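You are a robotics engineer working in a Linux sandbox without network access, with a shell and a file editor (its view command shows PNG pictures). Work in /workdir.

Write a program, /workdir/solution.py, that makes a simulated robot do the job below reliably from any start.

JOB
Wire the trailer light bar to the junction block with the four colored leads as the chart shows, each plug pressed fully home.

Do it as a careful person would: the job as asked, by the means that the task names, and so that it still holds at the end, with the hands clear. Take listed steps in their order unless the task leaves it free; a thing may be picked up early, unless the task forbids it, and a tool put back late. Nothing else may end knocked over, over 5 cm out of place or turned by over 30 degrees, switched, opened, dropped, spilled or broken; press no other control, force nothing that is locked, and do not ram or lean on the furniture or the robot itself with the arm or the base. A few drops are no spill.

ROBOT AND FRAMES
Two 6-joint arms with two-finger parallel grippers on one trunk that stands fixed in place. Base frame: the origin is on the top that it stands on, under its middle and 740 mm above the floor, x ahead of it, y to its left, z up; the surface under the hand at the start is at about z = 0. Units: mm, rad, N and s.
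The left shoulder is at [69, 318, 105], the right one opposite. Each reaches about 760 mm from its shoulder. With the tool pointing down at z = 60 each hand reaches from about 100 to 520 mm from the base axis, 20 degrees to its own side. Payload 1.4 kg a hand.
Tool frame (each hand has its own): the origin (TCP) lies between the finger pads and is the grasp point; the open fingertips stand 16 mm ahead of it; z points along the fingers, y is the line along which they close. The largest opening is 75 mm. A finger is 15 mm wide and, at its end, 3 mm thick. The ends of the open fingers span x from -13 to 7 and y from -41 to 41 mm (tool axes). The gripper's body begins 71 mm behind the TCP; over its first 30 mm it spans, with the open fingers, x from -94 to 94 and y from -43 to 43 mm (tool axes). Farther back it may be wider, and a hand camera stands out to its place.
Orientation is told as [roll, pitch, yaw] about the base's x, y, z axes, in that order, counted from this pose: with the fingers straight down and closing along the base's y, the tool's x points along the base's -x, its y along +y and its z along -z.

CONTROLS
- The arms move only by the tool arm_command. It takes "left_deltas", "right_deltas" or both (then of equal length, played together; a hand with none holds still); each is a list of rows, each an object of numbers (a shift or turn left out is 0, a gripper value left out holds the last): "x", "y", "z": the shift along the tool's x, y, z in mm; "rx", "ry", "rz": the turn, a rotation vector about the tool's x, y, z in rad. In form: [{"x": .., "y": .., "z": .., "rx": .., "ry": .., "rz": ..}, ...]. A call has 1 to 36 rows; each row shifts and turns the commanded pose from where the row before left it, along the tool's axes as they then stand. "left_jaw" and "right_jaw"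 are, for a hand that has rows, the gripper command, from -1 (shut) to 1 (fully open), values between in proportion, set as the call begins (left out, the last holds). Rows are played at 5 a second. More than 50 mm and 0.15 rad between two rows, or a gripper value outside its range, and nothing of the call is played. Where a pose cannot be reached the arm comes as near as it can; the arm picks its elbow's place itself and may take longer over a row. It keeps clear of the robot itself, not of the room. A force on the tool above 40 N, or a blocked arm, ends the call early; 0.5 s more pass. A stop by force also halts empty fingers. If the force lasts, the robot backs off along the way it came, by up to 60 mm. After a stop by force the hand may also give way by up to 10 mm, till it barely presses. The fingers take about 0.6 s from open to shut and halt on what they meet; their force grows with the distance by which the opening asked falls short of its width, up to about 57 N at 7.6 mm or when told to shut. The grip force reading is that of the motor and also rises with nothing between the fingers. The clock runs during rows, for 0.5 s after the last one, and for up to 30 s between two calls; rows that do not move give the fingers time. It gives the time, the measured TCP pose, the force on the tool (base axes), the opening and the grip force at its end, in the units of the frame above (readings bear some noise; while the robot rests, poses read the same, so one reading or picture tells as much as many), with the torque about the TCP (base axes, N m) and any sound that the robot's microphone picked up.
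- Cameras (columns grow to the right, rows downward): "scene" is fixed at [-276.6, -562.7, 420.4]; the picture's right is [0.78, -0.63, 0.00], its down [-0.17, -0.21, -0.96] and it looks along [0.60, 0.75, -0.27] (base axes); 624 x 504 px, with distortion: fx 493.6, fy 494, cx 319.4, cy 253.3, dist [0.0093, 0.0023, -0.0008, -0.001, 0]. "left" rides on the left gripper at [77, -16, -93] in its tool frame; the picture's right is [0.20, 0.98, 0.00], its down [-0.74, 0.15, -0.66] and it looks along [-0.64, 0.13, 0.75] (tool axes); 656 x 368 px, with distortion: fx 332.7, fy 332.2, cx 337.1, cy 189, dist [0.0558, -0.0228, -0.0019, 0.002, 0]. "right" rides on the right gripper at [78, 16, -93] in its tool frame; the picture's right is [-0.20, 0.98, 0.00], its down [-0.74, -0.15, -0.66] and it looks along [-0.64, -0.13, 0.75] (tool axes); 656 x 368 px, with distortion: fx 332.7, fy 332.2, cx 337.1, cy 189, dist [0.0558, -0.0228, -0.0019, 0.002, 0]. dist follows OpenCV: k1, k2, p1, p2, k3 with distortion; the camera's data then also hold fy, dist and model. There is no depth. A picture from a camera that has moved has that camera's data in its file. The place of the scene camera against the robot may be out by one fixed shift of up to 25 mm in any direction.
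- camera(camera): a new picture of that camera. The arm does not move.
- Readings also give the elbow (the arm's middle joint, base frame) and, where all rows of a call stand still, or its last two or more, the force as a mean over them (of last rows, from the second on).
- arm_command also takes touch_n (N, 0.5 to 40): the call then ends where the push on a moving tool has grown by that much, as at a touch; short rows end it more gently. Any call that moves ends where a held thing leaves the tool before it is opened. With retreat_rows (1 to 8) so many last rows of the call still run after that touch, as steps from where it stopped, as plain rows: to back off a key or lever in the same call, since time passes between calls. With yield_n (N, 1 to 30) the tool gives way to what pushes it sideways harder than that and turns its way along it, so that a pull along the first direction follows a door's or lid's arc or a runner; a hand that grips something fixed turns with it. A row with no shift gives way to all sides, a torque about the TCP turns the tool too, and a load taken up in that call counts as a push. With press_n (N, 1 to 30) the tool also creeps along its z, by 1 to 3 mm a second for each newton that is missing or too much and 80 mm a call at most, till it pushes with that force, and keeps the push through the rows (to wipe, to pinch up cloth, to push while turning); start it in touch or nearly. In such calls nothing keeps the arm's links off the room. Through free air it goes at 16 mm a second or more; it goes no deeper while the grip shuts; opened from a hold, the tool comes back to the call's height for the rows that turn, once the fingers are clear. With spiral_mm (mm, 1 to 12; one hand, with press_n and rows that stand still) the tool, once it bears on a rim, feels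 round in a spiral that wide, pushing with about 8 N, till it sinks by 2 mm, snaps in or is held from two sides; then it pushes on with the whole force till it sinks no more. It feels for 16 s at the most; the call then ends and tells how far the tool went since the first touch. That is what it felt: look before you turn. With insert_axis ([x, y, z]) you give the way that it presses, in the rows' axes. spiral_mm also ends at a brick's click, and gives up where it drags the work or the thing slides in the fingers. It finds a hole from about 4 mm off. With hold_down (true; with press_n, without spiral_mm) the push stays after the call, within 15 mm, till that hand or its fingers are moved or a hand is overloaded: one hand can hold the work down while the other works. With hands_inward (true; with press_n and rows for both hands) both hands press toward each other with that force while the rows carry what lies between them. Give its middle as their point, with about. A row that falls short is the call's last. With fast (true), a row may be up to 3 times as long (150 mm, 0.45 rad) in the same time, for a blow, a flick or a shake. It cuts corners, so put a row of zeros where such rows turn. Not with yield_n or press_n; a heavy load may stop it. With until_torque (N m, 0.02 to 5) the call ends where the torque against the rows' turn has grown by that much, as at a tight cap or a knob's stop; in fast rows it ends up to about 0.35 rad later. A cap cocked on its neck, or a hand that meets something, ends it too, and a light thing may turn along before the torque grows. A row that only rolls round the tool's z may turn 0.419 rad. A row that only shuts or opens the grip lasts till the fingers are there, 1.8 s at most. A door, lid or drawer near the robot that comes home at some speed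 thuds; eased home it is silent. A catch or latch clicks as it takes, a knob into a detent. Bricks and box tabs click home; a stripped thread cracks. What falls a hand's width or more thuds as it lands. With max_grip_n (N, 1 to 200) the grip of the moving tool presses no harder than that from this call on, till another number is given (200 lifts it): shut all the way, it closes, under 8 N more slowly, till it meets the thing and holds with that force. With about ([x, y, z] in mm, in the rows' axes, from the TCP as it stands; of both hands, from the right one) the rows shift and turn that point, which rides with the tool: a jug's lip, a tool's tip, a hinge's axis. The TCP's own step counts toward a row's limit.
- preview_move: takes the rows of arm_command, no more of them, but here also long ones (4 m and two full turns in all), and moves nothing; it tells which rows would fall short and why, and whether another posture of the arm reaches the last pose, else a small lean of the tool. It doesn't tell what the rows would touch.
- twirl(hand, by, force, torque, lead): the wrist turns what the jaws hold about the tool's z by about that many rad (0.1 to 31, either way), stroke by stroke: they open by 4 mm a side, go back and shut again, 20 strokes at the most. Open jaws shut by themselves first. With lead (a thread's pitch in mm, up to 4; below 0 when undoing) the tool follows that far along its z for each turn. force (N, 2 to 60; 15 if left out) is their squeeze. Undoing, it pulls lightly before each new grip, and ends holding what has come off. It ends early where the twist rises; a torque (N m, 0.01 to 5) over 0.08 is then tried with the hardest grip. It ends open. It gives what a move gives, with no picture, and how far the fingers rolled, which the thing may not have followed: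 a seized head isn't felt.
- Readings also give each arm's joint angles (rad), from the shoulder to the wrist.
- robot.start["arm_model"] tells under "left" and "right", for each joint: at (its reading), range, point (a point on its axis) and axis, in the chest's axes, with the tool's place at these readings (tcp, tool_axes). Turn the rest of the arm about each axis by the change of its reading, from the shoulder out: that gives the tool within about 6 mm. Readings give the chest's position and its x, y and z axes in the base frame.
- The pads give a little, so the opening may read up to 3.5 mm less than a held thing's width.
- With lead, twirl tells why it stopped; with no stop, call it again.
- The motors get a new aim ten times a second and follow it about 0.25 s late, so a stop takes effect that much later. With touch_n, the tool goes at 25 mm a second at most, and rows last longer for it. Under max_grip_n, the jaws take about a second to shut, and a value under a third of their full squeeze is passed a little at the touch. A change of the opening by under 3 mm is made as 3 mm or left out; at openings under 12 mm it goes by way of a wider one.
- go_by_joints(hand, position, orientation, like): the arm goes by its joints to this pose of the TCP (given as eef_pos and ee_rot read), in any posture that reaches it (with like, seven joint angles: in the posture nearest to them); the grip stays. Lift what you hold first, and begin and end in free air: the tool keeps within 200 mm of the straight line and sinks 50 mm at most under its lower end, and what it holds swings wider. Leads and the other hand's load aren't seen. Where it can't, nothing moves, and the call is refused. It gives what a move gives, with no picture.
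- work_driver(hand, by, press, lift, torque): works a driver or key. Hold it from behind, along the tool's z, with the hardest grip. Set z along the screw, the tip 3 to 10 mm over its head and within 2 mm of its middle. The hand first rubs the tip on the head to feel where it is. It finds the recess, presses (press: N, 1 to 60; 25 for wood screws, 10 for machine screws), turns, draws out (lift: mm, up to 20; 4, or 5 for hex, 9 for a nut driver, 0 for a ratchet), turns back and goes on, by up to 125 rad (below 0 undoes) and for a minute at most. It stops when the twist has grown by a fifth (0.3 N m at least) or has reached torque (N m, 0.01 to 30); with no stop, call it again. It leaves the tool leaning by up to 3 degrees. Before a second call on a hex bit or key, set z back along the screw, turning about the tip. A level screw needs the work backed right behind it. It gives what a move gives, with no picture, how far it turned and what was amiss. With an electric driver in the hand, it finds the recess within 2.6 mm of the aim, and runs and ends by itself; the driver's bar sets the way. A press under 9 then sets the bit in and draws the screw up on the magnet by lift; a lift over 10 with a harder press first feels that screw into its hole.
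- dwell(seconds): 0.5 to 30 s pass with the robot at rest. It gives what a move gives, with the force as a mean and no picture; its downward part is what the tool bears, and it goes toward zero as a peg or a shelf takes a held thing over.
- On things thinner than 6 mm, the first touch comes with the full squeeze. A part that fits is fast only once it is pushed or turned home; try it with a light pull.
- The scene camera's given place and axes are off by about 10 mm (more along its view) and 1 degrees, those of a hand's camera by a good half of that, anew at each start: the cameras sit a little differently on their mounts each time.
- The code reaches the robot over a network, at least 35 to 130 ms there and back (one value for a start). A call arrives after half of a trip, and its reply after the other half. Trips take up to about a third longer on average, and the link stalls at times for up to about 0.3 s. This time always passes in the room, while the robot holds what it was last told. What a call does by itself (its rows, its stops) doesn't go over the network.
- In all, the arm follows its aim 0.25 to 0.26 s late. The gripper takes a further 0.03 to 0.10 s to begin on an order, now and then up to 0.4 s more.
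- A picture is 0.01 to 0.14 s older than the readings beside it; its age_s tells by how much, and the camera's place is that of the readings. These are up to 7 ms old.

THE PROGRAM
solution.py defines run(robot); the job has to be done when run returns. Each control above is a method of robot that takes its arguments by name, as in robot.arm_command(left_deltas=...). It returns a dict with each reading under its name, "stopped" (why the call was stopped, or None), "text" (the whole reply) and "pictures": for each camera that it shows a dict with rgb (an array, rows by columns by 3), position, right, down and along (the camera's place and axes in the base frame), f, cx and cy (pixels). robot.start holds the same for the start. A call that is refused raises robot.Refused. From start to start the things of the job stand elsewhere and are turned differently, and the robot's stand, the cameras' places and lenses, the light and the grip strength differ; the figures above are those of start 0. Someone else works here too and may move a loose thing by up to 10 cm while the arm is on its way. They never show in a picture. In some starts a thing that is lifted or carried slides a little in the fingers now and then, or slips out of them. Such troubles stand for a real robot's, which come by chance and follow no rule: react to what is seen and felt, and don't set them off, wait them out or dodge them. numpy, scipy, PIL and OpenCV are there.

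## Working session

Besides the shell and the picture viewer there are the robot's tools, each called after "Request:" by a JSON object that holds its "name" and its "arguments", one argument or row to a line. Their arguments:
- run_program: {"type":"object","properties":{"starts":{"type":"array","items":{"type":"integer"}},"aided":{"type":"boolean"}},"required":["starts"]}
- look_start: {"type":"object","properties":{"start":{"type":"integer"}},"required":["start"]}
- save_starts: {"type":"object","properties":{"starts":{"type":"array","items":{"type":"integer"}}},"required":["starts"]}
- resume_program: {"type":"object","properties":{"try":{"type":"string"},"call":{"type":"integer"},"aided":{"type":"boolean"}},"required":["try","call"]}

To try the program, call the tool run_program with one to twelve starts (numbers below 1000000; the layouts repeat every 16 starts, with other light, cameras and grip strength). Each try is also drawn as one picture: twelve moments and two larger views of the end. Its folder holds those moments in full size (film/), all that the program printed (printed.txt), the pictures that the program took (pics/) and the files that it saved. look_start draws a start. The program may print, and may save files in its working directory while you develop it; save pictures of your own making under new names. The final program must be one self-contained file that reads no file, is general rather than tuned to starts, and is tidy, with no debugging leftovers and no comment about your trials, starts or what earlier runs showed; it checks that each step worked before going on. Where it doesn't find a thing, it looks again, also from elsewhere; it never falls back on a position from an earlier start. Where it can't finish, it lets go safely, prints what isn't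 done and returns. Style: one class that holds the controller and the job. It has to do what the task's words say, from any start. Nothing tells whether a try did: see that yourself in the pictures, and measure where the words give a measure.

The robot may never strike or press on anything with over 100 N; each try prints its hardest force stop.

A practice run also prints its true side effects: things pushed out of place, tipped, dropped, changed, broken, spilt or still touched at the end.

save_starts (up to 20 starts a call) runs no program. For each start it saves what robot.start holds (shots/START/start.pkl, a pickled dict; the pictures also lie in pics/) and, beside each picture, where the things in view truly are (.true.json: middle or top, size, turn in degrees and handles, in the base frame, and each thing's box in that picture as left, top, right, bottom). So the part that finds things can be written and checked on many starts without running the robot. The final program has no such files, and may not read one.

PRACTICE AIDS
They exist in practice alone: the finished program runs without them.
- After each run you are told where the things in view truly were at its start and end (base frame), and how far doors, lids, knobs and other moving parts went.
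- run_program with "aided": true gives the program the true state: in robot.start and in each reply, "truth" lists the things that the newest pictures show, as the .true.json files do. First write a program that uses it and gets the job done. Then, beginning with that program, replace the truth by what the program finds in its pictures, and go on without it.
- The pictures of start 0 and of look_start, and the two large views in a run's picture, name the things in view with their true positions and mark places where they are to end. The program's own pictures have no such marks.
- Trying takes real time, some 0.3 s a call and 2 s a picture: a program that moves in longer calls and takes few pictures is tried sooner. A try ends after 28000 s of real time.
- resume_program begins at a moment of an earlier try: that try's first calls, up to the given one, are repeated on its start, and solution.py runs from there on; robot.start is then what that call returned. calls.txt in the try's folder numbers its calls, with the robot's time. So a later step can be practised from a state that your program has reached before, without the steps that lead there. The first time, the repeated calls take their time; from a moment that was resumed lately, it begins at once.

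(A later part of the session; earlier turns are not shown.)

```bash
cd /workdir; ls; wc -l parts/*.py; cat parts/a_head.py parts/b_motion.py
```

```text
__pycache__
ba0.py
ba1.py
build.sh
chk.py
dev.py
exp.py
last.sh
lay.py
lib.py
mont.py
parts
pics
pv.py
runs
sc.py
sc2.py
seg.sh
shots
sm.py
sm.sh
sol.py
solution.py
start0
stub.py
t1.py
t10.py
t11.py
t12.py
t13.py
t14.py
t2.py
t3.py
t4.py
t5.py
t6.py
t7.py
t8.py
t9.py
th.py
tl.sh
tmp
vis.py
vw.py
x1.py
x2.py
x3.py
  185 parts/a_head.py
  291 parts/b_motion.py
  172 parts/c_vision.py
  214 parts/d_plugs.py
  434 parts/e_job.py
    3 parts/z_tail.py
 1299 total
"""Wires the trailer light bar to the junction block with the left arm.

Each plug is found with the hand camera, picked off the bench, stood upright in
the fingers against the end of the block, and pressed into its socket.
"""
import re
from types import SimpleNamespace

import cv2
import numpy as np
from scipy.ndimage import map_coordinates
from scipy.spatial.transform import Rotation

UP = np.array([0.0, 0.0, 1.0])
DOWN = np.diag([-1.0, 1.0, -1.0])

# The left arm: shoulder, link lengths, wrist point in the tool frame, joint ranges and stiffness.
SHOULDER = np.array([60.0, 300.0, 105.0])
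UPPER_ARM, FOREARM, WRIST_LINK, ELBOW_SET = 264.0, 252.3, 74.0, 0.2403
WRIST = np.array([-44.0, 0.0, -166.3])
LOWER = np.array([-2.583, -1.536, 0.035, -1.536, 0.035, -2.059])
UPPER = np.array([3.019, 2.059, 3.054, 1.536, 3.107, 2.059])
STIFFNESS = np.array([80.0, 80.0, 80.0, 10.0, 10.0, 10.0]) * 1000

# Spheres (x, y, z, radius) in the tool frame; those of a finger count y from its pad.
HAND = np.array([
    [83, -19, -104, 20], [44, -15, -117, 20], [-10, 25, -84, 22], [-10, -25, -84, 24],
    [-70, 25, -88, 25], [-70, -25, -88, 25], [-40, 0, -90, 30], [-44, 0, -135, 34]], float)
FINGER = np.array([
    [4, 1.5, 13, 2.5], [-5, 1.5, 13, 2.5], [3, 3, 2, 3.5], [-8, 3, 2, 3.5], [-19, 2, 2, 3],
    [1, 5, -12, 5], [-14, 4, -12, 5], [-32, 3, -12, 4], [-2, 8, -30, 8], [-25, 6, -30, 8],
    [-48, 4, -30, 6], [-7, 14, -54, 14], [-40, 10, -54, 13], [-70, 6, -54, 9]], float)
FINGER_SECTIONS = np.array([[[6, 0, 16], [6, 3, 16], [-6, 3, 16], [-6, 0, 16]],
                            [[7, 0, -8], [7, 8, -8], [-28, 4, -8], [-28, 0, -8]],
                            [[8, 0, -52], [8, 29, -52], [-80, 8, -52], [-80, 0, -52]],
                            [[8, 0, -70], [8, 29, -70], [-80, 8, -70], [-80, 0, -70]]], float)
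FINGERTIP = np.array([6.0, 1.65, 15.5])

# The fixture, in its own frame: origin between block sockets 2 and 3, x toward the bar.
SOCKET_Z, RING_RADIUS = 40.0, 9.5
SOCKETS = {"1": (0, 69), "2": (0, 23), "3": (0, -23), "4": (0, -69),
           "LEFT": (158, 150), "TAIL": (158, 50), "GROUND": (158, -50), "RIGHT": (158, -150)}
# Boxes (x from, x to, y from, y to, top): block, its tabs and feed cable, bar, socket boxes, lamps, feet, chart.
BLOCK_END = 93.0
SOLIDS = np.array([
    [-44, 18, -BLOCK_END, BLOCK_END, 40], [-25, -2, -113, 113, 7], [18, 52, -9, 9, 30],
    [90, 190, -365, 365, 26], [143, 173, -165, -135, 40], [143, 173, -65, -35, 40],
    [143, 173, 35, 65, 40], [143, 173, 135, 165, 40], [98, 185, 192, 362, 52], [98, 185, -362, -192, 52],
    [76, 90, 260, 292, 9], [76, 90, -292, -260, 9],
    [205, 450, -320, 320, 50], [230, 450, -320, 320, 140], [270, 450, -320, 320, 280]], float)
LEAD_LENGTH, FLAT = 470.0, 14.1
CHART = {"white": ("1", "GROUND"), "brown": ("2", "TAIL"),
         "yellow": ("3", "LEFT"), "green": ("4", "RIGHT")}

ORDER = (("yellow", "LEFT"), ("yellow", "3"), ("brown", "2"), ("brown", "TAIL"),
         ("green", "RIGHT"), ("green", "4"), ("white", "GROUND"), ("white", "1"))
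SEARCH_SPOTS = ((-80, 170), (30, 190), (-80, -170), (30, -190), (55, 0), (-100, 0), (-20, 330), (-20, -330),
                (-180, 250), (-150, -300), (-100, 450), (0, -450))

OPEN, WIDE, TRANSIT, SNAG_FORCE = 25.0, 40.0, 165.0, 11.0
PIVOT_TILT, TOUCH_GIVE = 0.17, 0.4
# Points of the tool: where it takes a plug, and the front corner of the fingertips.
PINCH, NAIL = np.array([0.0, 0.0, 11.0]), np.array([6.0, 0.0, 16.0])
UPRIGHT = np.array([1.2, 0.0, 36.0, 0.35])
# Ways to take a lying plug, by the hand's quarter turns from the pin's direction: cost, opening, tilts, leans, shifts.
BY_SIDES = (OPEN, (0.5, 0.35, 0.2, 0, -0.25), (0, 0.15, -0.15, 0.3, -0.3), (0, 3, -3))
BY_ENDS = (WIDE, (0, 0.2, -0.15, -0.3), (0, 0.12, -0.12), (0, 4, -4, 7, -7))
GRASPS = ((0.0, *BY_SIDES), (4.0, *BY_ENDS), (3.5, *BY_SIDES), (4.0, *BY_ENDS))

# A plug, in its own frame (origin in the middle of the body, z toward the pin), as convex parts.
PIN_TIP, PIN_RADIUS, SHOULDER_Z = 24.0, 2.5, 14.0
BALL, HEEL = PIN_TIP - PIN_RADIUS, 34.0
ROUND = np.array([[np.cos(a), np.sin(a)] for a in np.arange(12) * np.pi / 6])
SQUARE = np.array([[a * x, b * y] for x, y in ((7, 5.7), (5.7, 7)) for a in (-1, 1) for b in (-1, 1)])
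PLUG = [np.array([[x, y, z] for outline, z in part for x, y in outline]) for part in (
    ((SQUARE, SHOULDER_Z), (SQUARE, -14)), ((4.4 * ROUND, -14), (2.6 * ROUND, -24)),
    ((2.2 * ROUND, -24), (2.2 * ROUND, -34)), ((2.5 * ROUND, SHOULDER_Z), (2.5 * ROUND, PIN_TIP - 0.7)))]


def turn(vector):
    return Rotation.from_rotvec(vector).as_matrix()


def turn_between(a, b):
    """The rotation vector, in the axes of a, that takes a to b."""
    return Rotation.from_matrix(np.swapaxes(a, -1, -2) @ b).as_rotvec()


def unit(v):
    return v / np.linalg.norm(v, axis=-1, keepdims=True)


def heading(angle):
    return np.stack([np.cos(angle), np.sin(angle), np.zeros_like(angle)], -1)


def wrap(angle):
    return np.angle(np.exp(1j * angle))


def grid(*values):
    return [g.ravel() for g in np.meshgrid(*values)]


def hand_frame(azimuth, tilt, lean=0.0):
    """Tool axes with the camera side toward azimuth and the fingers tilted toward it."""
    angles = np.stack(np.broadcast_arrays(azimuth + np.pi, lean, tilt), -1)
    return Rotation.from_euler("ZXY", angles).as_matrix() @ DOWN


def linkage(q):
    """Tool position and axes, then shoulder, elbow and wrist, for joint angles (..., 6)."""
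    q = np.asarray(q, float)
    out = heading(-q[..., 0])
    side = np.cross(UP, out)

    def link(angle):
        return np.sin(angle)[..., None] * out + np.cos(angle)[..., None] * UP

    shoulder = SHOULDER + 20 * out
    elbow = shoulder + UPPER_ARM * link(q[..., 1])
    wrist = elbow + FOREARM * link(q[..., 1] + q[..., 2] - ELBOW_SET)
    last = link(q[..., 1:4].sum(-1))
    hinge = np.cross(side, last)
    z = last * np.sin(q[..., 4:5]) - side * np.cos(q[..., 4:5])
    x = hinge * np.cos(q[..., 5:6]) - np.cross(z, hinge) * np.sin(q[..., 5:6])
    axes = np.stack([x, np.cross(z, x), z], -1)
    return wrist + WRIST_LINK * last - axes @ WRIST, axes, shoulder, elbow, wrist


def forward(q):
    return linkage(q)[:2]


def inverse(position, axes):
    """Joint angles for tool poses; NaN where out of reach."""
    w = position + axes @ WRIST - SHOULDER
    azimuth = np.arctan2(w[..., 1], w[..., 0])
    out = heading(azimuth)
    side = np.cross(UP, out)
    x, z = axes[..., 0], axes[..., 2]
    pitch = np.arctan2((z * out).sum(-1), z[..., 2]) % (2 * np.pi)
    last = np.sin(pitch)[..., None] * out + np.cos(pitch)[..., None] * UP
    hinge = np.cross(side, last)
    yaw = np.pi / 2 + np.arcsin(np.clip((z * side).sum(-1), -1, 1))
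    roll = -np.arctan2((x * np.cross(z, hinge)).sum(-1), (x * hinge).sum(-1))
    w = w - WRIST_LINK * last - 20 * out
    reach, height = (w * out).sum(-1), w[..., 2]
    cosine = (reach ** 2 + height ** 2 - UPPER_ARM ** 2 - FOREARM ** 2) / (2 * UPPER_ARM * FOREARM)
    bend = np.arccos(np.where(abs(cosine) <= 1, cosine, np.nan))
    lift = np.arctan2(reach, height) - np.arctan2(FOREARM * np.sin(bend), UPPER_ARM + FOREARM * cosine)
    bend = bend + ELBOW_SET
    return np.stack([-azimuth, lift, bend, pitch - lift - bend, yaw, roll], -1)


def box_distance(points, low, high):
    d = np.maximum(low - points, points - high)
    return np.linalg.norm(np.maximum(d, 0), axis=-1) + np.minimum(d.max(-1), 0)


def segment_distance(points, a, b):
    d = b - a
    t = np.clip(((points - a) * d).sum(-1) / (d * d).sum(-1), 0, 1)
    return np.linalg.norm(points - a - t[..., None] * d, axis=-1)


def sample(image, pixels):
    return map_coordinates(image, [pixels[..., 1], pixels[..., 0]], order=1, mode="nearest")


def ramp(value, zero, one):
    return np.clip((value - zero) / (one - zero), 0, 1)


def hull_distance(corners, pixels):
    """Signed distance of pixels from the convex hull of corners, negative inside."""
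    hull = corners[cv2.convexHull(corners.astype(np.float32), returnPoints=False)[:, 0]]
    normals = unit(np.roll(hull, -1, 0) - hull + 1e-9)[:, ::-1] * [1, -1]
    return (pixels @ normals.T - (normals * hull).sum(1)).max(-1)


class Trouble(Exception):
    """A step did not work out."""


class Wiring:
    """The controller of the left arm and the job."""

    def __init__(self, robot):
        self.robot = robot
        self.state = robot.start
        self.command = self.reading()
        self.band = np.full(6, 0.009)
        self.lead = np.zeros(6)
        self.doubt = 0.5
        self.adrift = False
        self.heard = ""
        self.offset = np.zeros(6)
        picture = robot.start["pictures"]["left"]
        position, axes = forward(self.command)
        view = np.array([picture["right"], picture["down"], picture["along"]]).T
        self.nominal_mount = (axes.T @ (picture["position"] - position),
                              Rotation.from_matrix(axes.T @ view).as_matrix())
        self.mount = self.nominal_mount
        self.lens = np.array([[picture["f"], 0, picture["cx"]], [0, picture["fy"], picture["cy"]], [0, 0, 1]])
        self.distortion = np.array(picture["dist"], float)
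        self.size = picture["rgb"].shape[1::-1]
        self.fixture = None
        self.sightings, self.tips = [], []
        self.bench = None
        self.seated = {}
        self.hold = None
        self.loose = {colour: [] for colour in CHART}
        self.quarter = 0
        self.phantoms, self.tried = [], []
        self.random = np.random.default_rng(0)

    # ---------------------------------------------------------------- motion

    def reading(self):
        axes = Rotation.from_euler("xyz", self.state["left_ee_rot"]).as_matrix() @ DOWN
        joints = np.delete(np.array(self.state["left_joint angles"], float), 2)
        return (joints + inverse(np.array(self.state["left_eef_pos"], float), axes)) / 2

    def joints(self):
        return self.reading() + self.offset

    def pose(self):
        return forward(self.joints())

    def opening(self):
        return float(self.state["left_opening"])

    def force(self):
        return np.linalg.norm(self.state["left_ft_force"])

    def play(self, commands, jaw=None, force=None, pause=0):
        """Sends joint commands as rows; tells whether all of them were played."""
        while True:
            position, axes = forward(np.vstack([self.command, commands]))
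            shifts = np.einsum("nji,nj->ni", axes[:-1], np.diff(position, axis=0))
            turns = turn_between(axes[:-1], axes[1:])
            long = np.flatnonzero((np.linalg.norm(shifts, axis=1) > 48) | (np.linalg.norm(turns, axis=1) > 0.145))
            if not len(long):
                break
            before = np.vstack([self.command, commands])[long]
            commands = np.insert(commands, long, (before + commands[long]) / 2, axis=0)
        commands = np.vstack([commands] + [commands[-1]] * pause)
        rows = np.vstack([np.hstack([shifts, turns]), np.zeros((pause, 6))])
        extra = {} if jaw is None else {"left_jaw": jaw / 37.5 - 1}
        if force is not None:
            extra["max_grip_n"] = force
        for first in range(0, len(rows), 36):
            deltas = [dict(zip(("x", "y", "z", "rx", "ry", "rz"), row.tolist())) for row in rows[first:first + 36]]
            self.state = self.robot.arm_command(left_deltas=deltas, **extra)
            played = np.vstack([self.command, commands[first:first + 36]])
            self.command = played[-1]
            self.heard += "".join(re.findall(r"heard.*", self.state["text"]))
            short = re.search(r"out of reach.*?row (\d+)", self.state["text"])
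            if short or self.state["stopped"]:
                pressing = short and not self.state["stopped"] and self.force() > 8
                self.command = played[int(short[1]) - 1] if pressing else self.reading()
                self.lead, self.adrift = np.zeros(6), True
                return False
        return True

    def anchor(self):
        """Makes the robot's commanded pose known again after a call was cut short."""
        here = self.reading()
        try:
            self.state = self.robot.go_by_joints(
                hand="left", position=list(self.state["left_eef_pos"]), orientation=list(self.state["left_ee_rot"]),
                like=list(self.state["left_joint angles"]))
        except self.robot.Refused:
            return
        self.command, self.lead, self.doubt, self.adrift = here, np.zeros(6), 0.3, False

    def follow(self, path, free=True, **options):
        """Moves through joint poses, leading each joint by what its friction holds back."""
        path = np.atleast_2d(path) - self.offset
        last, side, commands = self.reading(), np.zeros(6), []
        start = last
        for q in path:
            moves = abs(q - last) > 0.0012
            side = np.where(moves, np.sign(q - last), side)
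            last = np.where(moves, q, last)
            commands.append(q + np.where(side != 0, side * self.band, self.lead))
        done = self.play(np.array(commands), **options)
        if done:
            lag = self.command - self.reading()
            if free and self.force() < 6:
                steady = (path[-1] - np.vstack([start, path])[max(0, len(path) - 3)]) * side > 0.012
                surprise = np.where(steady, lag - side * self.band, 0)
                self.command = self.command - self.doubt * surprise
                self.band = np.clip(self.band + 0.15 * (1 - self.doubt) * surprise * side, 0.003, 0.03)
                self.doubt = max(0.7 * self.doubt, 0.1)
            self.lead = np.clip(self.command - self.reading(), -self.band, self.band)
        return done

    def line(self, position, axes=None, point=np.zeros(3), step=20.0):
        """The joint path on which a point of the tool goes straight to position."""
        start, start_axes = self.pose()
        start = start + start_axes @ point
        swing = np.zeros(3) if axes is None else turn_between(start_axes, axes)
        count = int(max(np.linalg.norm(position - start), 200 * np.linalg.norm(swing)) / step) + 1
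        t = np.arange(1, count + 1)[:, None] / count
        frames = start_axes @ turn(t * swing)
        path = inverse(start + t * (position - start) - frames @ point, frames)
        if not (self.joint_margin(path) > 0).all():
            raise Trouble("a straight move is out of reach")
        return path

    def unload(self):
        """Takes the push off the tool without moving it."""
        count = int(abs(self.command - self.reading()).max() / 0.05) + 1
        self.play(np.linspace(self.command, self.reading(), count + 1)[1:])
        self.lead = np.zeros(6)

    def deflection(self, q, point, force):
        """How far the joints' aim must lie beyond q for a point of the tool to push with force."""
        position, axes = forward(q[..., None, :] + 1e-5 * np.eye(7, 6, -1))
        places = position + axes @ point
        return (places[..., 1:, :] - places[..., :1, :]) @ force / 1e-5 / STIFFNESS

    def push(self, place, axes, point, force, rows):
        """Pushes a point of the tool down on place with that force."""
        goal = inverse(place - axes @ point, axes)
        aim = goal - self.offset + force * self.deflection(goal, point, -UP)
        return self.play(np.linspace(self.command, aim, rows + 1)[1:])

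    def where(self, point):
        position, axes = self.pose()
        return position + axes @ point

    def grip(self, jaw, force=None, pause=3):
        return self.play(self.command[None], jaw=jaw, force=force, pause=pause)

    # -------------------------------------------------------------- planning

    def joint_margin(self, q):
        q = q - self.offset
        return np.nan_to_num(np.minimum(q - LOWER, UPPER - q).min(-1), nan=-1.0)

    def to_fixture(self, points):
        return (points - self.fixture[0]) @ self.fixture[1]

    def from_fixture(self, points):
        return np.asarray(points, float) @ self.fixture[1].T + self.fixture[0]

    def socket(self, name):
        return self.from_fixture([*SOCKETS[name], SOCKET_Z])

    @staticmethod
    def spheres(position, axes, opening):
        finger = FINGER + [0, opening / 2, 0, 0]
        balls = np.vstack([HAND, finger, finger * [1, -1, 1, 1]])
        return position[..., None, :] + balls[:, :3] @ np.swapaxes(axes, -1, -2), balls[:, 3]

    def body_clearance(self, q, opening):
        """How far the hand stays from the robot itself, as the robot reckons it."""
        position, axes, shoulder, elbow, wrist = linkage(q - self.offset)
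        centres, radii = self.spheres(position, axes, opening)
        radii = np.maximum(radii, 8)
        foot = SHOULDER * [1, 1, 0]
        gaps = [segment_distance(centres, shoulder[..., None, :], elbow[..., None, :]) - 30,
                segment_distance(centres, foot, shoulder[..., None, :] + 6 * UP) - 44,
                box_distance(centres, foot - [34, 103, 0], foot + [34, 103, 58]),
                np.linalg.norm(centres[..., :2], axis=-1) - 55]
        mast = np.linalg.norm(wrist[..., :2], axis=-1) - 70
        return np.minimum((np.min(gaps, 0) - radii).min(-1), mast)

    def room_gaps(self, q, opening):
        """How far each sphere stays from the fixture, the chart, seated plugs and, fingertips apart, the bench."""
        centres, radii = self.spheres(*forward(q), opening)
        gap = np.where(radii > 3.5, centres[..., 2], 99)
        if self.fixture is not None:
            local = self.to_fixture(centres)
            plugs = [(u - 8, u + 8, v - 8, v + 8, SOCKET_Z + 42) for u, v in map(SOCKETS.get, self.seated)]
            for u0, u1, v0, v1, top in [*SOLIDS, *plugs]:
                gap = np.minimum(gap, box_distance(local, np.array([u0, v0, -50]), np.array([u1, v1, top])))
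        return gap - radii

    def room_clearance(self, q, opening):
        return self.room_gaps(q, opening).min(-1)

    def feasible(self, q, opening, room=5.0, body=5.0, margin=0.04):
        good = self.joint_margin(q) > margin
        good[good] = self.body_clearance(q[good], opening) > body
        good[good] = self.room_clearance(q[good], opening) > room
        return good

    @staticmethod
    def polar(q):
        """A pose as swing, reach, height, pitch, wrist yaw and roll."""
        position = forward(q)[0]
        return np.array([q[0], (position - SHOULDER) @ heading(-q[0]), position[2], q[1:4].sum(), q[4], q[5]])

    def unpolar(self, poses):
        """Joint angles for polar poses; the fingers lean outward where the wrist would pass its stop."""
        pitch = poses[:, 3].copy()
        out = heading(-poses[:, 0])
        for _ in range(12):
            q = np.column_stack([poses[:, 0], np.zeros((len(poses), 2)), pitch, poses[:, 4:]])
            position, axes = forward(q)
            position = position + (poses[:, 1] - ((position - SHOULDER) * out).sum(1))[:, None] * out
            position[:, 2] = poses[:, 2]
            q = inverse(position, axes)
            pitch -= np.nan_to_num(np.maximum(q[:, 3] - self.offset[3] - UPPER[3] + 0.035, 0)) * 0.7
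        return q

    def route(self, goal, height, opening, pace=1.0):
        """A clear joint path to goal: up to height, across, and down."""
        a, b = self.polar(self.joints()), self.polar(goal)
        best = (-np.inf, None)
        for reach, swing in [(reach, None) for reach in (0, 170, 210, 250, 290)] + [(0, 0), (0, 1), (210, 0), (210, 1)]:
            lifted = [np.maximum(p, [-9, 0, height, -9, -9, -9]) for p in (a, b)]
            outward = [np.maximum(p, [-9, reach, 0, -9, -9, -9]) for p in lifted]
            if swing is not None:
                outward = [np.r_[lifted[swing][0], p[1:]] for p in outward]
            stops = [a, lifted[0], outward[0], outward[1], lifted[1], b]
            poses = []
            for p, n in zip(stops, stops[1:]):
                length = np.linalg.norm((n - p) * [max(p[1], n[1], 250), 1, 1, 200, 250, 250])
                count = int(np.ceil(length / (30 * pace)))
                poses += [p + (n - p) * (i + 1) / count for i in range(count)]
            path = self.unpolar(np.array(poses or [b]))
            path[-1] = goal
            if (self.joint_margin(path) > 0.01).all():
                gap = min(self.body_clearance(path, opening).min(), self.room_clearance(path, opening).min() + 4)
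                if gap > best[0] + 2:
                    best = (gap, path)
                if gap > 8:
                    break
        if best[0] < -6:
            raise Trouble("no clear way for the arm")
        return best[1]

    def travel(self, goal, height=TRANSIT, jaw=None):
        """Goes to goal; with a plug in hand it goes in stages, and back again if a lead pulls."""
        if self.adrift:
            self.anchor()
        opening = self.opening() if jaw is None else max(jaw, self.opening())
        start, path = self.joints(), self.route(goal, height, opening, 1.2 if self.hold is None else 0.9)
        stages = 1 if self.hold is None else (len(path) + 4) // 5
        for stage in np.array_split(np.arange(len(path)), stages):
            done = self.follow(path[stage], jaw=jaw)
            if self.hold is not None and not self.holding():
                raise Trouble("the plug slipped out on the way")
            if self.force() > SNAG_FORCE:
                self.follow(np.vstack([start, path[:stage[-1]]])[::-1], free=False)
                raise Trouble("a lead caught on the way")
            if not done:
                raise Trouble("the arm was stopped on its way")

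    def vantage(self, target, distance, azimuth=None, tilt=0.6, height=130.0, opening=75.0):
        """Joint angles from which the camera sees target, ahead of the fingers, from about that distance."""
        azimuths, tilts, leans, distances = grid(
            np.radians(np.arange(0, 360, 10)), np.radians(np.arange(-20, 41, 10)), np.radians(np.arange(-30, 31, 10)),
            distance * np.array([1, 1.15, 1.3, 1.5]))
        axes = hand_frame(azimuths, tilts, leans)
        sight = self.mount[1] @ unit(np.array([0, -0.22, 1]))
        position = target - distances[:, None] * (axes @ sight) - axes @ self.mount[0]
        q = inverse(position, axes)
        cost = 1.5 * abs(tilts - tilt) + 1.5 * abs(leans) + 2 * np.log(distances / distance)
        if azimuth is None:
            cost = cost + 0.3 * np.linalg.norm(q - self.joints(), axis=1)
        else:
            cost = cost + abs(wrap(azimuths - azimuth))
        order = np.argsort(cost)
        order = order[position[order, 2] > height]
        order = order[self.joint_margin(q[order]) > 0.05][:600]
        order = order[self.feasible(q[order], opening, room=20, body=20)]
        if not len(order):
            raise Trouble("no place to look from")
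        return q[order[0]]
```

```bash
cd /workdir; cat parts/e_job.py
```

```text
    # ------------------------------------------------------- finding the work

    def view_of(self, target, distance, jaw=None, **options):
        self.travel(self.vantage(np.asarray(target, float), distance, **options), jaw=jaw)
        return self.look()

    def survey(self):
        """Finds the fixture and calibrates arm and camera on the sockets' rings."""
        views = []
        for x, y, azimuth in ((320, 250, -120), (320, 250, 120), (350, 100, 150), (350, 400, -150), (250, 250, 180)):
            views.append(self.view_of((x, y, 20), 330, jaw=75, azimuth=np.radians(azimuth)))
            if self.learn(views[-1]):
                break
        else:
            raise Trouble("the block and the bar were not found")
        for u, v, distance, azimuth, tilt in ((70, 70, 280, -90, 35), (0, 0, 200, -120, -10), (158, 0, 230, 180, -15),
                                              (0, 0, 200, 120, -10), (70, -70, 280, 90, 35), (60, 0, 330, 120, 30)):
            views.append(self.view_of(self.from_fixture([u, v, 30]), distance, azimuth=np.radians(azimuth),
                                      tilt=np.radians(tilt), height=100))
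            self.learn(views[-1])
        self.tips = self.find_fingertips(views)
        self.adjust()
        self.learn_bench(views)
        for view in views:
            self.note_plugs(view)

    def note_plugs(self, view, near=None):
        """Remembers the loose plugs that a view shows, and gives them by colour."""
        found = {}
        for colour, names in CHART.items():
            count = sum(name not in self.seated for name in names)
            plugs = self.find_plugs(view, colour, near) if count else []
            found[colour] = [plug[1:] for plug in plugs if self.is_real(plug[1])][:count]
            older = [old for old in self.loose[colour]
                     if all(np.linalg.norm(old[0] - new[0]) > 12 for new in found[colour])]
            self.loose[colour] = (found[colour] + older)[:count]
        return found

    def search(self, colour):
        """Yields the loose plugs of a colour, view by view: first those on the bench, then those on the fixture."""
        spots = self.from_fixture([[u, v, 0] for u, v in SEARCH_SPOTS])
        for name in CHART[colour]:
            if name in self.seated:
                spots = spots[np.linalg.norm(spots - self.socket(name), axis=1) < LEAD_LENGTH + 60]
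        if self.loose[colour]:
            last = np.mean([middle for middle, _ in self.loose[colour]], 0)
            spots = np.vstack([last, spots[np.argsort(np.linalg.norm(spots - last, axis=1))]])
        views = []
        for spot in spots:
            try:
                views.append(self.view_of(spot, 290, jaw=OPEN, height=150))
            except Trouble:
                continue
            yield self.note_plugs(views[-1])[colour]
        for view in views:
            plugs = [plug[1:] for plug in self.find_plugs(view, colour, raised=True)]
            yield [plug for plug in plugs if self.is_real(plug[0]) and self.confirm(view, *plug)[2] > 0.43]

    def is_real(self, middle):
        return all(np.linalg.norm(middle - phantom) > 15 for phantom in self.phantoms)

    def other_plugs(self, points, middle):
        """How far points are from the known loose plugs, apart from the one at middle."""
        gaps = [segment_distance(points, other - 20 * heading(direction), other + 20 * heading(direction)) - 7
                for plugs in self.loose.values() for other, direction in plugs if np.linalg.norm(other - middle) > 12]
        return np.min(gaps + [np.full(points.shape[:-1], 999.0)], 0)

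    # ----------------------------------------------------------- taking a plug

    def plan_grasp(self, middle, direction, quarter):
        """The best way to take a lying plug with the hand turned by quarter turns from its pin, or None."""
        base, jaw, *choices = GRASPS[quarter]
        swings, tilts, leans, shifts = grid([0, 0.2, -0.2, 0.4, -0.4], *choices)
        axes = hand_frame(direction + quarter * np.pi / 2 + swings, tilts, leans)
        place = middle + np.outer(shifts, heading(direction + np.pi / 2))
        corners = np.array([[x, y * (jaw / 2 - 4), 16] for x in (6, -7) for y in (-1, 1)]) - PINCH
        place[:, 2] = middle[2] - (2 if quarter % 2 else 7) - (axes @ corners.T)[:, 2].min(1)
        if quarter == 0:
            place -= np.outer(6.5 - 3 * tilts, heading(direction))
        doubt = sum(way == quarter and np.linalg.norm(spot - middle) < 15 for spot, way in self.tried)
        cost = base + (2 * (0.5 - tilts) if quarter == 0 else abs(tilts)) + doubt * (2.5 + 3 * abs(tilts))
        cost += 2 * abs(swings) + 2 * abs(leans) + 0.08 * abs(shifts)
        good = (tilts >= 0) | (quarter > 0)
        for rise in (50, 20, 2):
            q = inverse(place + rise * UP - axes @ PINCH, axes)
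            good[good] = self.feasible(q[good], jaw, room=0.5, body=4, margin=0.03)
        if not good.any():
            return None
        centres, radii = self.spheres(*forward(q[good]), jaw)
        gaps = self.room_gaps(q[good], jaw) + 99 * (middle[2] > 20) * (radii <= 3.5)
        gaps = np.minimum(gaps, self.other_plugs(centres, middle) - radii)
        cost = cost[good] + 6 * ramp(gaps / (2.5 + 0.3 * radii), 1, -0.4).max(1)
        k = np.flatnonzero(good)[cost.argmin()]
        return SimpleNamespace(cost=cost.min(), middle=middle, direction=direction, quarter=quarter, jaw=jaw,
                               place=place[k], axes=axes[k], tilt=tilts[k])

    def best_grasp(self, middle, direction, favoured=None):
        grasps = [self.plan_grasp(middle, direction, quarter) for quarter in range(4)]
        return min(filter(None, grasps), key=lambda grasp: grasp.cost - (grasp.quarter == favoured), default=None)

    def choose(self, colour):
        """The grasp to make next. Of two plugs, the one farther out goes first, as it would be pushed farther still."""
        for plugs in self.search(colour):
            grasps = list(filter(None, (self.best_grasp(*plug) for plug in plugs)))
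            if grasps:
                return min(grasps, key=lambda grasp: grasp.cost - 0.04 * abs(self.to_fixture(grasp.middle)[0] + 20))
        return None

    def approach(self, colour, grasp):
        """Comes down over a lying plug, looking at it twice on the way; gives the grasp as it then stands."""
        for rise in (50, 22):
            turning = np.linalg.norm(turn_between(self.pose()[1], grasp.axes)) > 0.6
            self.travel(inverse(grasp.place + rise * UP - grasp.axes @ PINCH, grasp.axes),
                        TRANSIT if rise == 50 or turning else 0, grasp.jaw)
            view, middle, direction = self.look(), grasp.middle, grasp.direction
            raised = middle[2] > 20
            if rise == 50 and not raised:
                self.note_plugs(view, middle)
            plugs = self.find_plugs(view, colour, near=middle, raised=raised)
            plugs = [plug[1:] for plug in plugs if np.linalg.norm(plug[1] - middle) < 20]
            if plugs:
                middle, direction = min(plugs, key=lambda plug: np.linalg.norm(plug[0] - grasp.middle))
            else:
                *seen, strength = self.confirm(view, middle, direction)
                if strength > (0.43 if raised else 0.33):
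                    middle, direction = seen
                elif rise == 50:
                    self.phantoms.append(middle)
                    raise Trouble(f"the {colour} plug is not where it was")
            quarter = grasp.quarter
            grasp = self.best_grasp(middle, direction, quarter) if rise == 50 else self.plan_grasp(middle, direction, quarter)
            if grasp is None:
                self.tried.append((middle, quarter))
                raise Trouble(f"the {colour} plug is out of reach")
        return grasp

    def close_on(self, axes):
        """Shuts the fingers on a plug. One that its twisted lead holds on edge is taken higher and pressed flat."""
        floor = self.where(PINCH)
        self.grip(0, force=14, pause=5)
        for lift in (4.5, 5.5):
            if self.holding() and self.opening() > FLAT:
                self.grip(OPEN, pause=1)
                self.follow(self.line(floor + lift * UP, axes, PINCH, step=2))
                self.grip(0, force=12, pause=5)
                self.push(floor, axes, PINCH, 17, rows=7)
                self.unload()
                self.grip(0, force=14)

    def pick(self, colour, grasp):
        """Takes a lying plug and lifts it backward, so that a lead that lies across it slides off."""
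        grasp = self.approach(colour, grasp)
        place, axes, by_ends = grasp.place, grasp.axes, grasp.quarter % 2
        self.tried.append((grasp.middle, grasp.quarter))
        self.follow(self.line(place + 15 * UP, axes, PINCH))
        self.follow(self.line(place - (0.5 if by_ends else 2.5) * UP, axes, PINCH, step=6), free=False)
        if self.where(PINCH)[2] > place[2] + 4 and not by_ends:
            self.push(place, axes, PINCH, 7, rows=3)
        if self.where(PINCH)[2] > place[2] + (7.5 if by_ends else 5.5):
            raise Trouble(f"the hand did not get down to the {colour} plug")
        if by_ends:
            self.grip(0, force=14, pause=6)
        else:
            self.close_on(axes)
        if not self.holding():
            raise Trouble(f"the {colour} plug was missed")
        self.loose[colour] = [plug for plug in self.loose[colour] if np.linalg.norm(plug[0] - grasp.middle) > 12]
        centre, angle = (PINCH + (grasp.middle - place) @ axes) * [1, 0, 1], np.pi / 2 - grasp.tilt
        self.hold = np.r_[centre + BALL * np.array([np.sin(angle), 0, np.cos(angle)]), angle]
        self.quarter = grasp.quarter
        backs = place + 35 * UP - np.outer([25, 12, 0], heading(grasp.direction))
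        free = self.feasible(inverse(backs - axes @ PINCH, axes), self.opening(), room=6, body=4, margin=0.03)
        self.follow(self.line(backs[free.argmax() if free.any() else -1], axes, PINCH, step=12))

    def holding(self):
        return 11 < self.opening() < 32

    def check_hold(self, colour, guess, spread, view=None):
        if not self.holding():
            raise Trouble(f"the {colour} plug slipped out")
        view = view or self.look()
        hold, strength = self.see_hold(view, guess, spread)
        if strength < 0.36 or self.opening() > FLAT + 0.4:
            raise Trouble(f"the {colour} plug does not sit well in the fingers")
        self.hold = hold
        if self.held_colour(view, hold) != colour:
            raise Trouble(f"the plug in the fingers is not {colour}")
        return hold

    def carry(self, goal):
        """Moves a held plug: low for a short way, else above the other leads."""
        near = np.linalg.norm((forward(goal)[0] - self.pose()[0])[:2]) < 130
        self.travel(goal, 80 if near else TRANSIT)

    def lay_down(self, colour):
        """Lays the held plug on a free part of the bench, turned so that it is easy to take."""
        ball, plug_axes = self.held(self.hold)
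        pinch, twist, jaw = ball - BALL * plug_axes[:, 2], self.quarter * np.pi / 2, GRASPS[self.quarter][1]
        here, side = self.where(pinch), self.pose()[1][:, 1]
        pointing = np.arctan2(side[1], side[0]) + np.pi / 2 - twist
        u, v, directions = grid(np.arange(-160, 61, 20), np.arange(-340, 341, 20), np.radians(np.arange(0, 360, 20)))
        places = self.from_fixture(np.c_[u, v, np.full(len(u), 9)])
        good = np.min([box_distance(np.c_[u, v], box[[0, 2]], box[[1, 3]]) for box in SOLIDS], 0) > 38
        good &= self.other_plugs(places, here) > 30
        for name in CHART[colour]:
            if name in self.seated:
                good &= np.linalg.norm(places - self.socket(name), axis=1) < 330
        axes = hand_frame(directions + twist, np.clip(np.pi / 2 - self.hold[3], -0.4, 0.5))
        for frames, back in ((hand_frame(directions, 0.35), 0), (axes, 0), (axes, 40)):
            q = inverse(places + back * (0.6 * UP - heading(directions)) - frames @ pinch, frames)
            good[good] = self.feasible(q[good], jaw, room=3, body=15, margin=0.05 if frames is axes else 0.25)
        if not good.any():
            raise Trouble("there is no place to lay the plug")
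        swing = wrap(directions - pointing)
        miss = places - here - (40 + 40 * abs(swing))[:, None] * heading(directions - swing / 2)
        cost = np.linalg.norm(miss, axis=1) + 30 * abs(swing)
        for spot, _ in self.tried:
            cost += 40 * ramp(np.linalg.norm(places - spot, axis=1), 60, 20)
        k = np.flatnonzero(good)[cost[good].argmin()]
        self.carry(q[k])
        self.follow(self.line(places[k] + 8 * max(0, 1 - self.hold[3]) * UP, axes[k], pinch, step=10), free=False)
        self.let_go()
        self.loose[colour].insert(0, (places[k], directions[k]))

    def let_go(self):
        self.unload()
        self.grip(max(OPEN, min(self.opening() + 12, WIDE)), pause=2)
        self.hold = None

    # ------------------------------------------------------ standing a plug up

    def plan_pivot(self, hold):
        """A joint path to an end wall of the block and round the pin, that place, and the way the fingers push.

        The pin creeps up the wall on the way, so that its friction helps the plug to turn.
        """
        ball, plug_axes = self.held(hold)
        heel, t = ball - HEEL * plug_axes[:, 2], np.r_[0, 0, np.linspace(0, 1, 12)]
        plans = []
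        for side, u, ease in zip(*grid([-1, 1], [-34, 9], [0, 0.12, 0.24])):
            inward = -side * self.fixture[1][:, 1]
            wall = self.from_fixture([u, side * BLOCK_END, 0])
            tilt = min(np.clip(0.8 - hold[3], -0.5, 0) + ease, 0)
            axes = hand_frame(np.arctan2(inward[1], inward[0]), tilt + t * (PIVOT_TILT - tilt))
            last = np.arcsin(np.clip((axes[-1] @ (NAIL - heel) @ inward - PIN_RADIUS) / HEEL, 0, 0.8))
            slants = (1 - t) * (hold[3] + tilt) + t * last
            places = (wall - np.outer(PIN_RADIUS + HEEL * np.sin(slants), inward) + axes @ (NAIL - heel)
                      + np.outer(5 + 6.5 * ramp(t, 0, 0.6) + HEEL * np.cos(slants), UP))
            places[:2] += np.outer([15, 7], 0.5 * UP - inward)
            places[:, 2] = np.minimum(places[:, 2], wall[2] + 35)
            path = inverse(places - axes @ NAIL, axes)
            if (self.joint_margin(path) > 0.03).all() and self.body_clearance(path, 14).min() > 6:
                gap = self.room_gaps(path, 14)[:, :len(HAND)].min()
                crowded = self.other_plugs(wall - np.outer([8, 25], inward), self.where(PINCH)).min() < 12
                cost = (np.linalg.norm(wall - self.where(PINCH)) / 30 + abs(path[0, 5] - self.joints()[5]) / 2
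                        + 6 * max(slants[0] - 0.8, 0) + ease + 8 * ramp(gap, 9, -4) + 2 * crowded + (u > 0))
                plans.append((cost, path, wall, inward))
        if not plans:
            raise Trouble("the ends of the block are out of reach")
        return min(plans, key=lambda plan: plan[0])[1:]

    def stand_up(self, colour):
        """Turns the plug in the slackened fingers by easing its pin against an end wall of the block."""
        path, wall, inward = self.plan_pivot(self.hold)
        self.carry(path[0])
        self.follow(path[1:2], jaw=0, force=1, pause=5)
        axes = forward(path[-1])[1]
        push = self.deflection(path[-1], NAIL, inward)
        low = inverse(wall + 24 * UP - axes @ NAIL, axes) + self.deflection(path[-1], NAIL, 2.5 * inward - 5 * UP)
        self.follow(np.vstack([path[2:] + np.outer(3 * ramp(np.arange(12), 0, 2), push), path[-1] + 4 * push,
                               np.linspace(path[-1] + 4 * push, low, 5)]), free=False)
        unturned = ramp((wall - self.where(NAIL)) @ inward, 5, 20)
        self.grip(0, force=200)
        self.unload()
        axes = hand_frame(np.arctan2(inward[1], inward[0]), 0)
        self.follow(self.line(self.where(NAIL) - 22 * inward + 36 * UP, axes, NAIL, step=12))
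        hold = self.check_hold(colour, UPRIGHT + unturned * (self.hold - UPRIGHT),
                               np.array([1.5, 0.5, 3, 0.13]) + unturned * np.array([3, 0, 2, 0.1]))
        ball, plug_axes = self.held(hold)
        return hold[3] < 0.62 and (ball - NAIL) @ plug_axes[:, 2] > BALL - SHOULDER_Z + 1.5

    # ------------------------------------------------------------ plugging in

    def plan_insertion(self, name, hold, avoid):
        """The tool axes that hold the plug upright over a socket, with room to press and a view of the hole."""
        hole, ball = self.socket(name), hold[:3]
        azimuths = np.radians(np.arange(0, 360, 5))
        axes = hand_frame(azimuths, -hold[3])
        good = np.ones(len(azimuths), bool)
        for rise, margin in ((40, 0.03), (18, 0.06), (-8, 0.1)):
            q = inverse(hole + rise * UP - axes @ ball, axes)
            good[good] = self.feasible(q[good], OPEN, room=2, body=10, margin=margin)
        pressed = q[good] + 34 * self.deflection(q[good], ball, -UP)
        good[good] = (self.joint_margin(pressed) > 0.02) & (self.body_clearance(pressed, 14) > 6)
        if not good.any():
            raise Trouble(f"socket {name} is out of reach")
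        q, axes, azimuths = q[good], axes[good], azimuths[good]
        cost = 0.5 * abs(q[:, 5] - self.joints()[5]) + ramp(self.room_clearance(q, OPEN), 15, 0)
        eyes = hole + 18 * UP + axes @ (self.mount[0] - ball)
        for other in self.seated:
            for z in (15, 35, 60):
                cost += 0.6 * ramp(segment_distance(self.socket(other) + z * UP, eyes, hole), 26, 12)
        for azimuth in avoid:
            cost += 1.5 * ramp(abs(wrap(azimuths - azimuth)), 0.7, 0)
        k = cost.argmin()
        avoid.append(azimuths[k])
        return axes[k]

    def probe(self, place, axes, ball, depth):
        """Lowers the pin lightly on a place of a socket; gives the height at which it comes to rest."""
        self.follow(np.vstack([self.line(place + 10 * UP, axes, ball, step=6),
                               [inverse(place + z * UP - axes @ ball, axes) for z in (8, 6)]]))
        self.follow(self.line(place - depth * UP, axes, ball, step=2.5), free=False)
        return self.where(ball)[2] - PIN_RADIUS - place[2]

    def rise(self, ball, height):
        place = self.where(ball)
        self.follow(self.line(np.r_[place[:2], height], None, ball, step=6))

    def press(self, axes, ball, hole):
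        """Presses the entered plug down until it has snapped and bottomed; tells whether it did."""
        bottom = np.r_[self.where(ball)[:2], hole[2] - (BALL - SHOULDER_Z)]
        self.heard = ""
        for force, rows in ((21, 8), (28, 3), (34, 3)):
            snapped = "snap" in self.heard
            if not self.push(bottom, axes, ball, force, rows) or snapped:
                break
        self.unload()
        return "snap" in self.heard or self.where(ball)[2] - PIN_RADIUS < hole[2] - 9

    def insert(self, colour, name, hold, avoid):
        axes, hole = self.plan_insertion(name, hold, avoid), self.socket(name)
        self.travel(inverse(hole + 18 * UP - axes @ hold[:3], axes))
        view = self.look()
        ball = self.check_hold(colour, hold, [0.8, 0.3, 1.2, 0.04], view)[:3]
        ring = self.trace_ring(self.yellowness(view["rgb"]), self.camera(view), hole, least=0.45)
        if ring is not None:
            hole = ring[0]
        ahead = unit(axes[:, 0] * [1, 1, 0])
        aside = np.cross(UP, ahead)
        height = self.probe(hole + 7 * aside, axes, ball, 2) + TOUCH_GIVE
        self.rise(ball, hole[2] + 9)
        if abs(height) > 4:
            self.rise(ball, hole[2] + 38)
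            return False
        sight = unit(ball - self.mount[0])
        ball = ball - height * sight / (axes @ sight)[2]
        for x, y in ((0, 0), (0, 0), (2, 0), (-2, 0), (0, 2.5), (0, -2.5), (4, 0), (-4, 0)):
            if not self.holding():
                raise Trouble(f"the {colour} plug slipped out")
            if self.probe(hole + x * ahead + y * aside, axes, ball, 5.5) < -2 and self.press(axes, ball, hole):
                self.grip(OPEN, pause=2)
                self.hold = None
                self.rise(ball, hole[2] + 38)
                self.seated[name] = colour
                return True
            self.rise(ball, hole[2] + 9)
        self.rise(ball, hole[2] + 38)
        return False

    # ----------------------------------------------------------------- the job

    def connect(self, colour, name, grasp):
        """One go at a connection. A plug that can't be taken the right way is only moved to a better place."""
        self.pick(colour, grasp)
        if self.quarter != 0:
            self.lay_down(colour)
            return
        ball, plug_axes = self.held(self.check_hold(colour, self.hold + [0, 0, 1, 0], [3.5, 0.5, 1.5, 0.07]))
        if (ball - HEEL * plug_axes[:, 2])[0] < -14:
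            raise Trouble(f"the {colour} plug is held too near its pin")
        if not any(self.stand_up(colour) for _ in range(2)):
            raise Trouble(f"the {colour} plug did not stand up")
        avoid = []
        if not any(self.insert(colour, name, self.hold, avoid) for _ in range(2)):
            raise Trouble(f"the {colour} plug did not go into socket {name}")

    def recover(self, colour):
        """Frees the hand after a setback, laying down what it holds."""
        try:
            if self.hold is not None and self.holding():
                self.lay_down(colour)
                return
        except Trouble:
            pass
        self.let_go()

    def work(self):
        for colour, name in ORDER:
            self.phantoms, self.tried = [], []
            for _ in range(8):
                grasp = name not in self.seated and self.choose(colour)
                if not grasp:
                    break
                try:
                    self.connect(colour, name, grasp)
                except Trouble as trouble:
                    self.report(trouble)
                    self.recover(colour)

    def inspect(self):
        """Looks over all sockets; one whose whole ring shows is empty."""
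        for u, v, azimuth in ((0, 0, 120), (158, 100, 130), (158, -100, -130), (0, 0, -120)):
            try:
                view = self.view_of(self.from_fixture([u, v, SOCKET_Z]), 300, jaw=75, azimuth=np.radians(azimuth),
                                    tilt=0.3, height=TRANSIT)
            except Trouble:
                continue
            yellow, camera = self.yellowness(view["rgb"]), self.camera(view)
            for name in list(self.seated):
                if self.trace_ring(yellow, camera, self.socket(name), least=0.85) is not None:
                    self.report(f"socket {name} is empty again")
                    del self.seated[name]

    def report(self, trouble):
        print(trouble)

    def run(self):
        home = self.reading()
        try:
            self.survey()
            for _ in range(3):
                self.work()
                self.inspect()
                if len(self.seated) == len(SOCKETS):
                    break
            self.travel(home + self.offset)
        except (Trouble, self.robot.Refused) as trouble:
            self.report(trouble)
            self.let_go()
        for colour, name in ORDER:
            if name not in self.seated:
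                print(f"Not done: the {colour} plug is not in socket {name}.")
```

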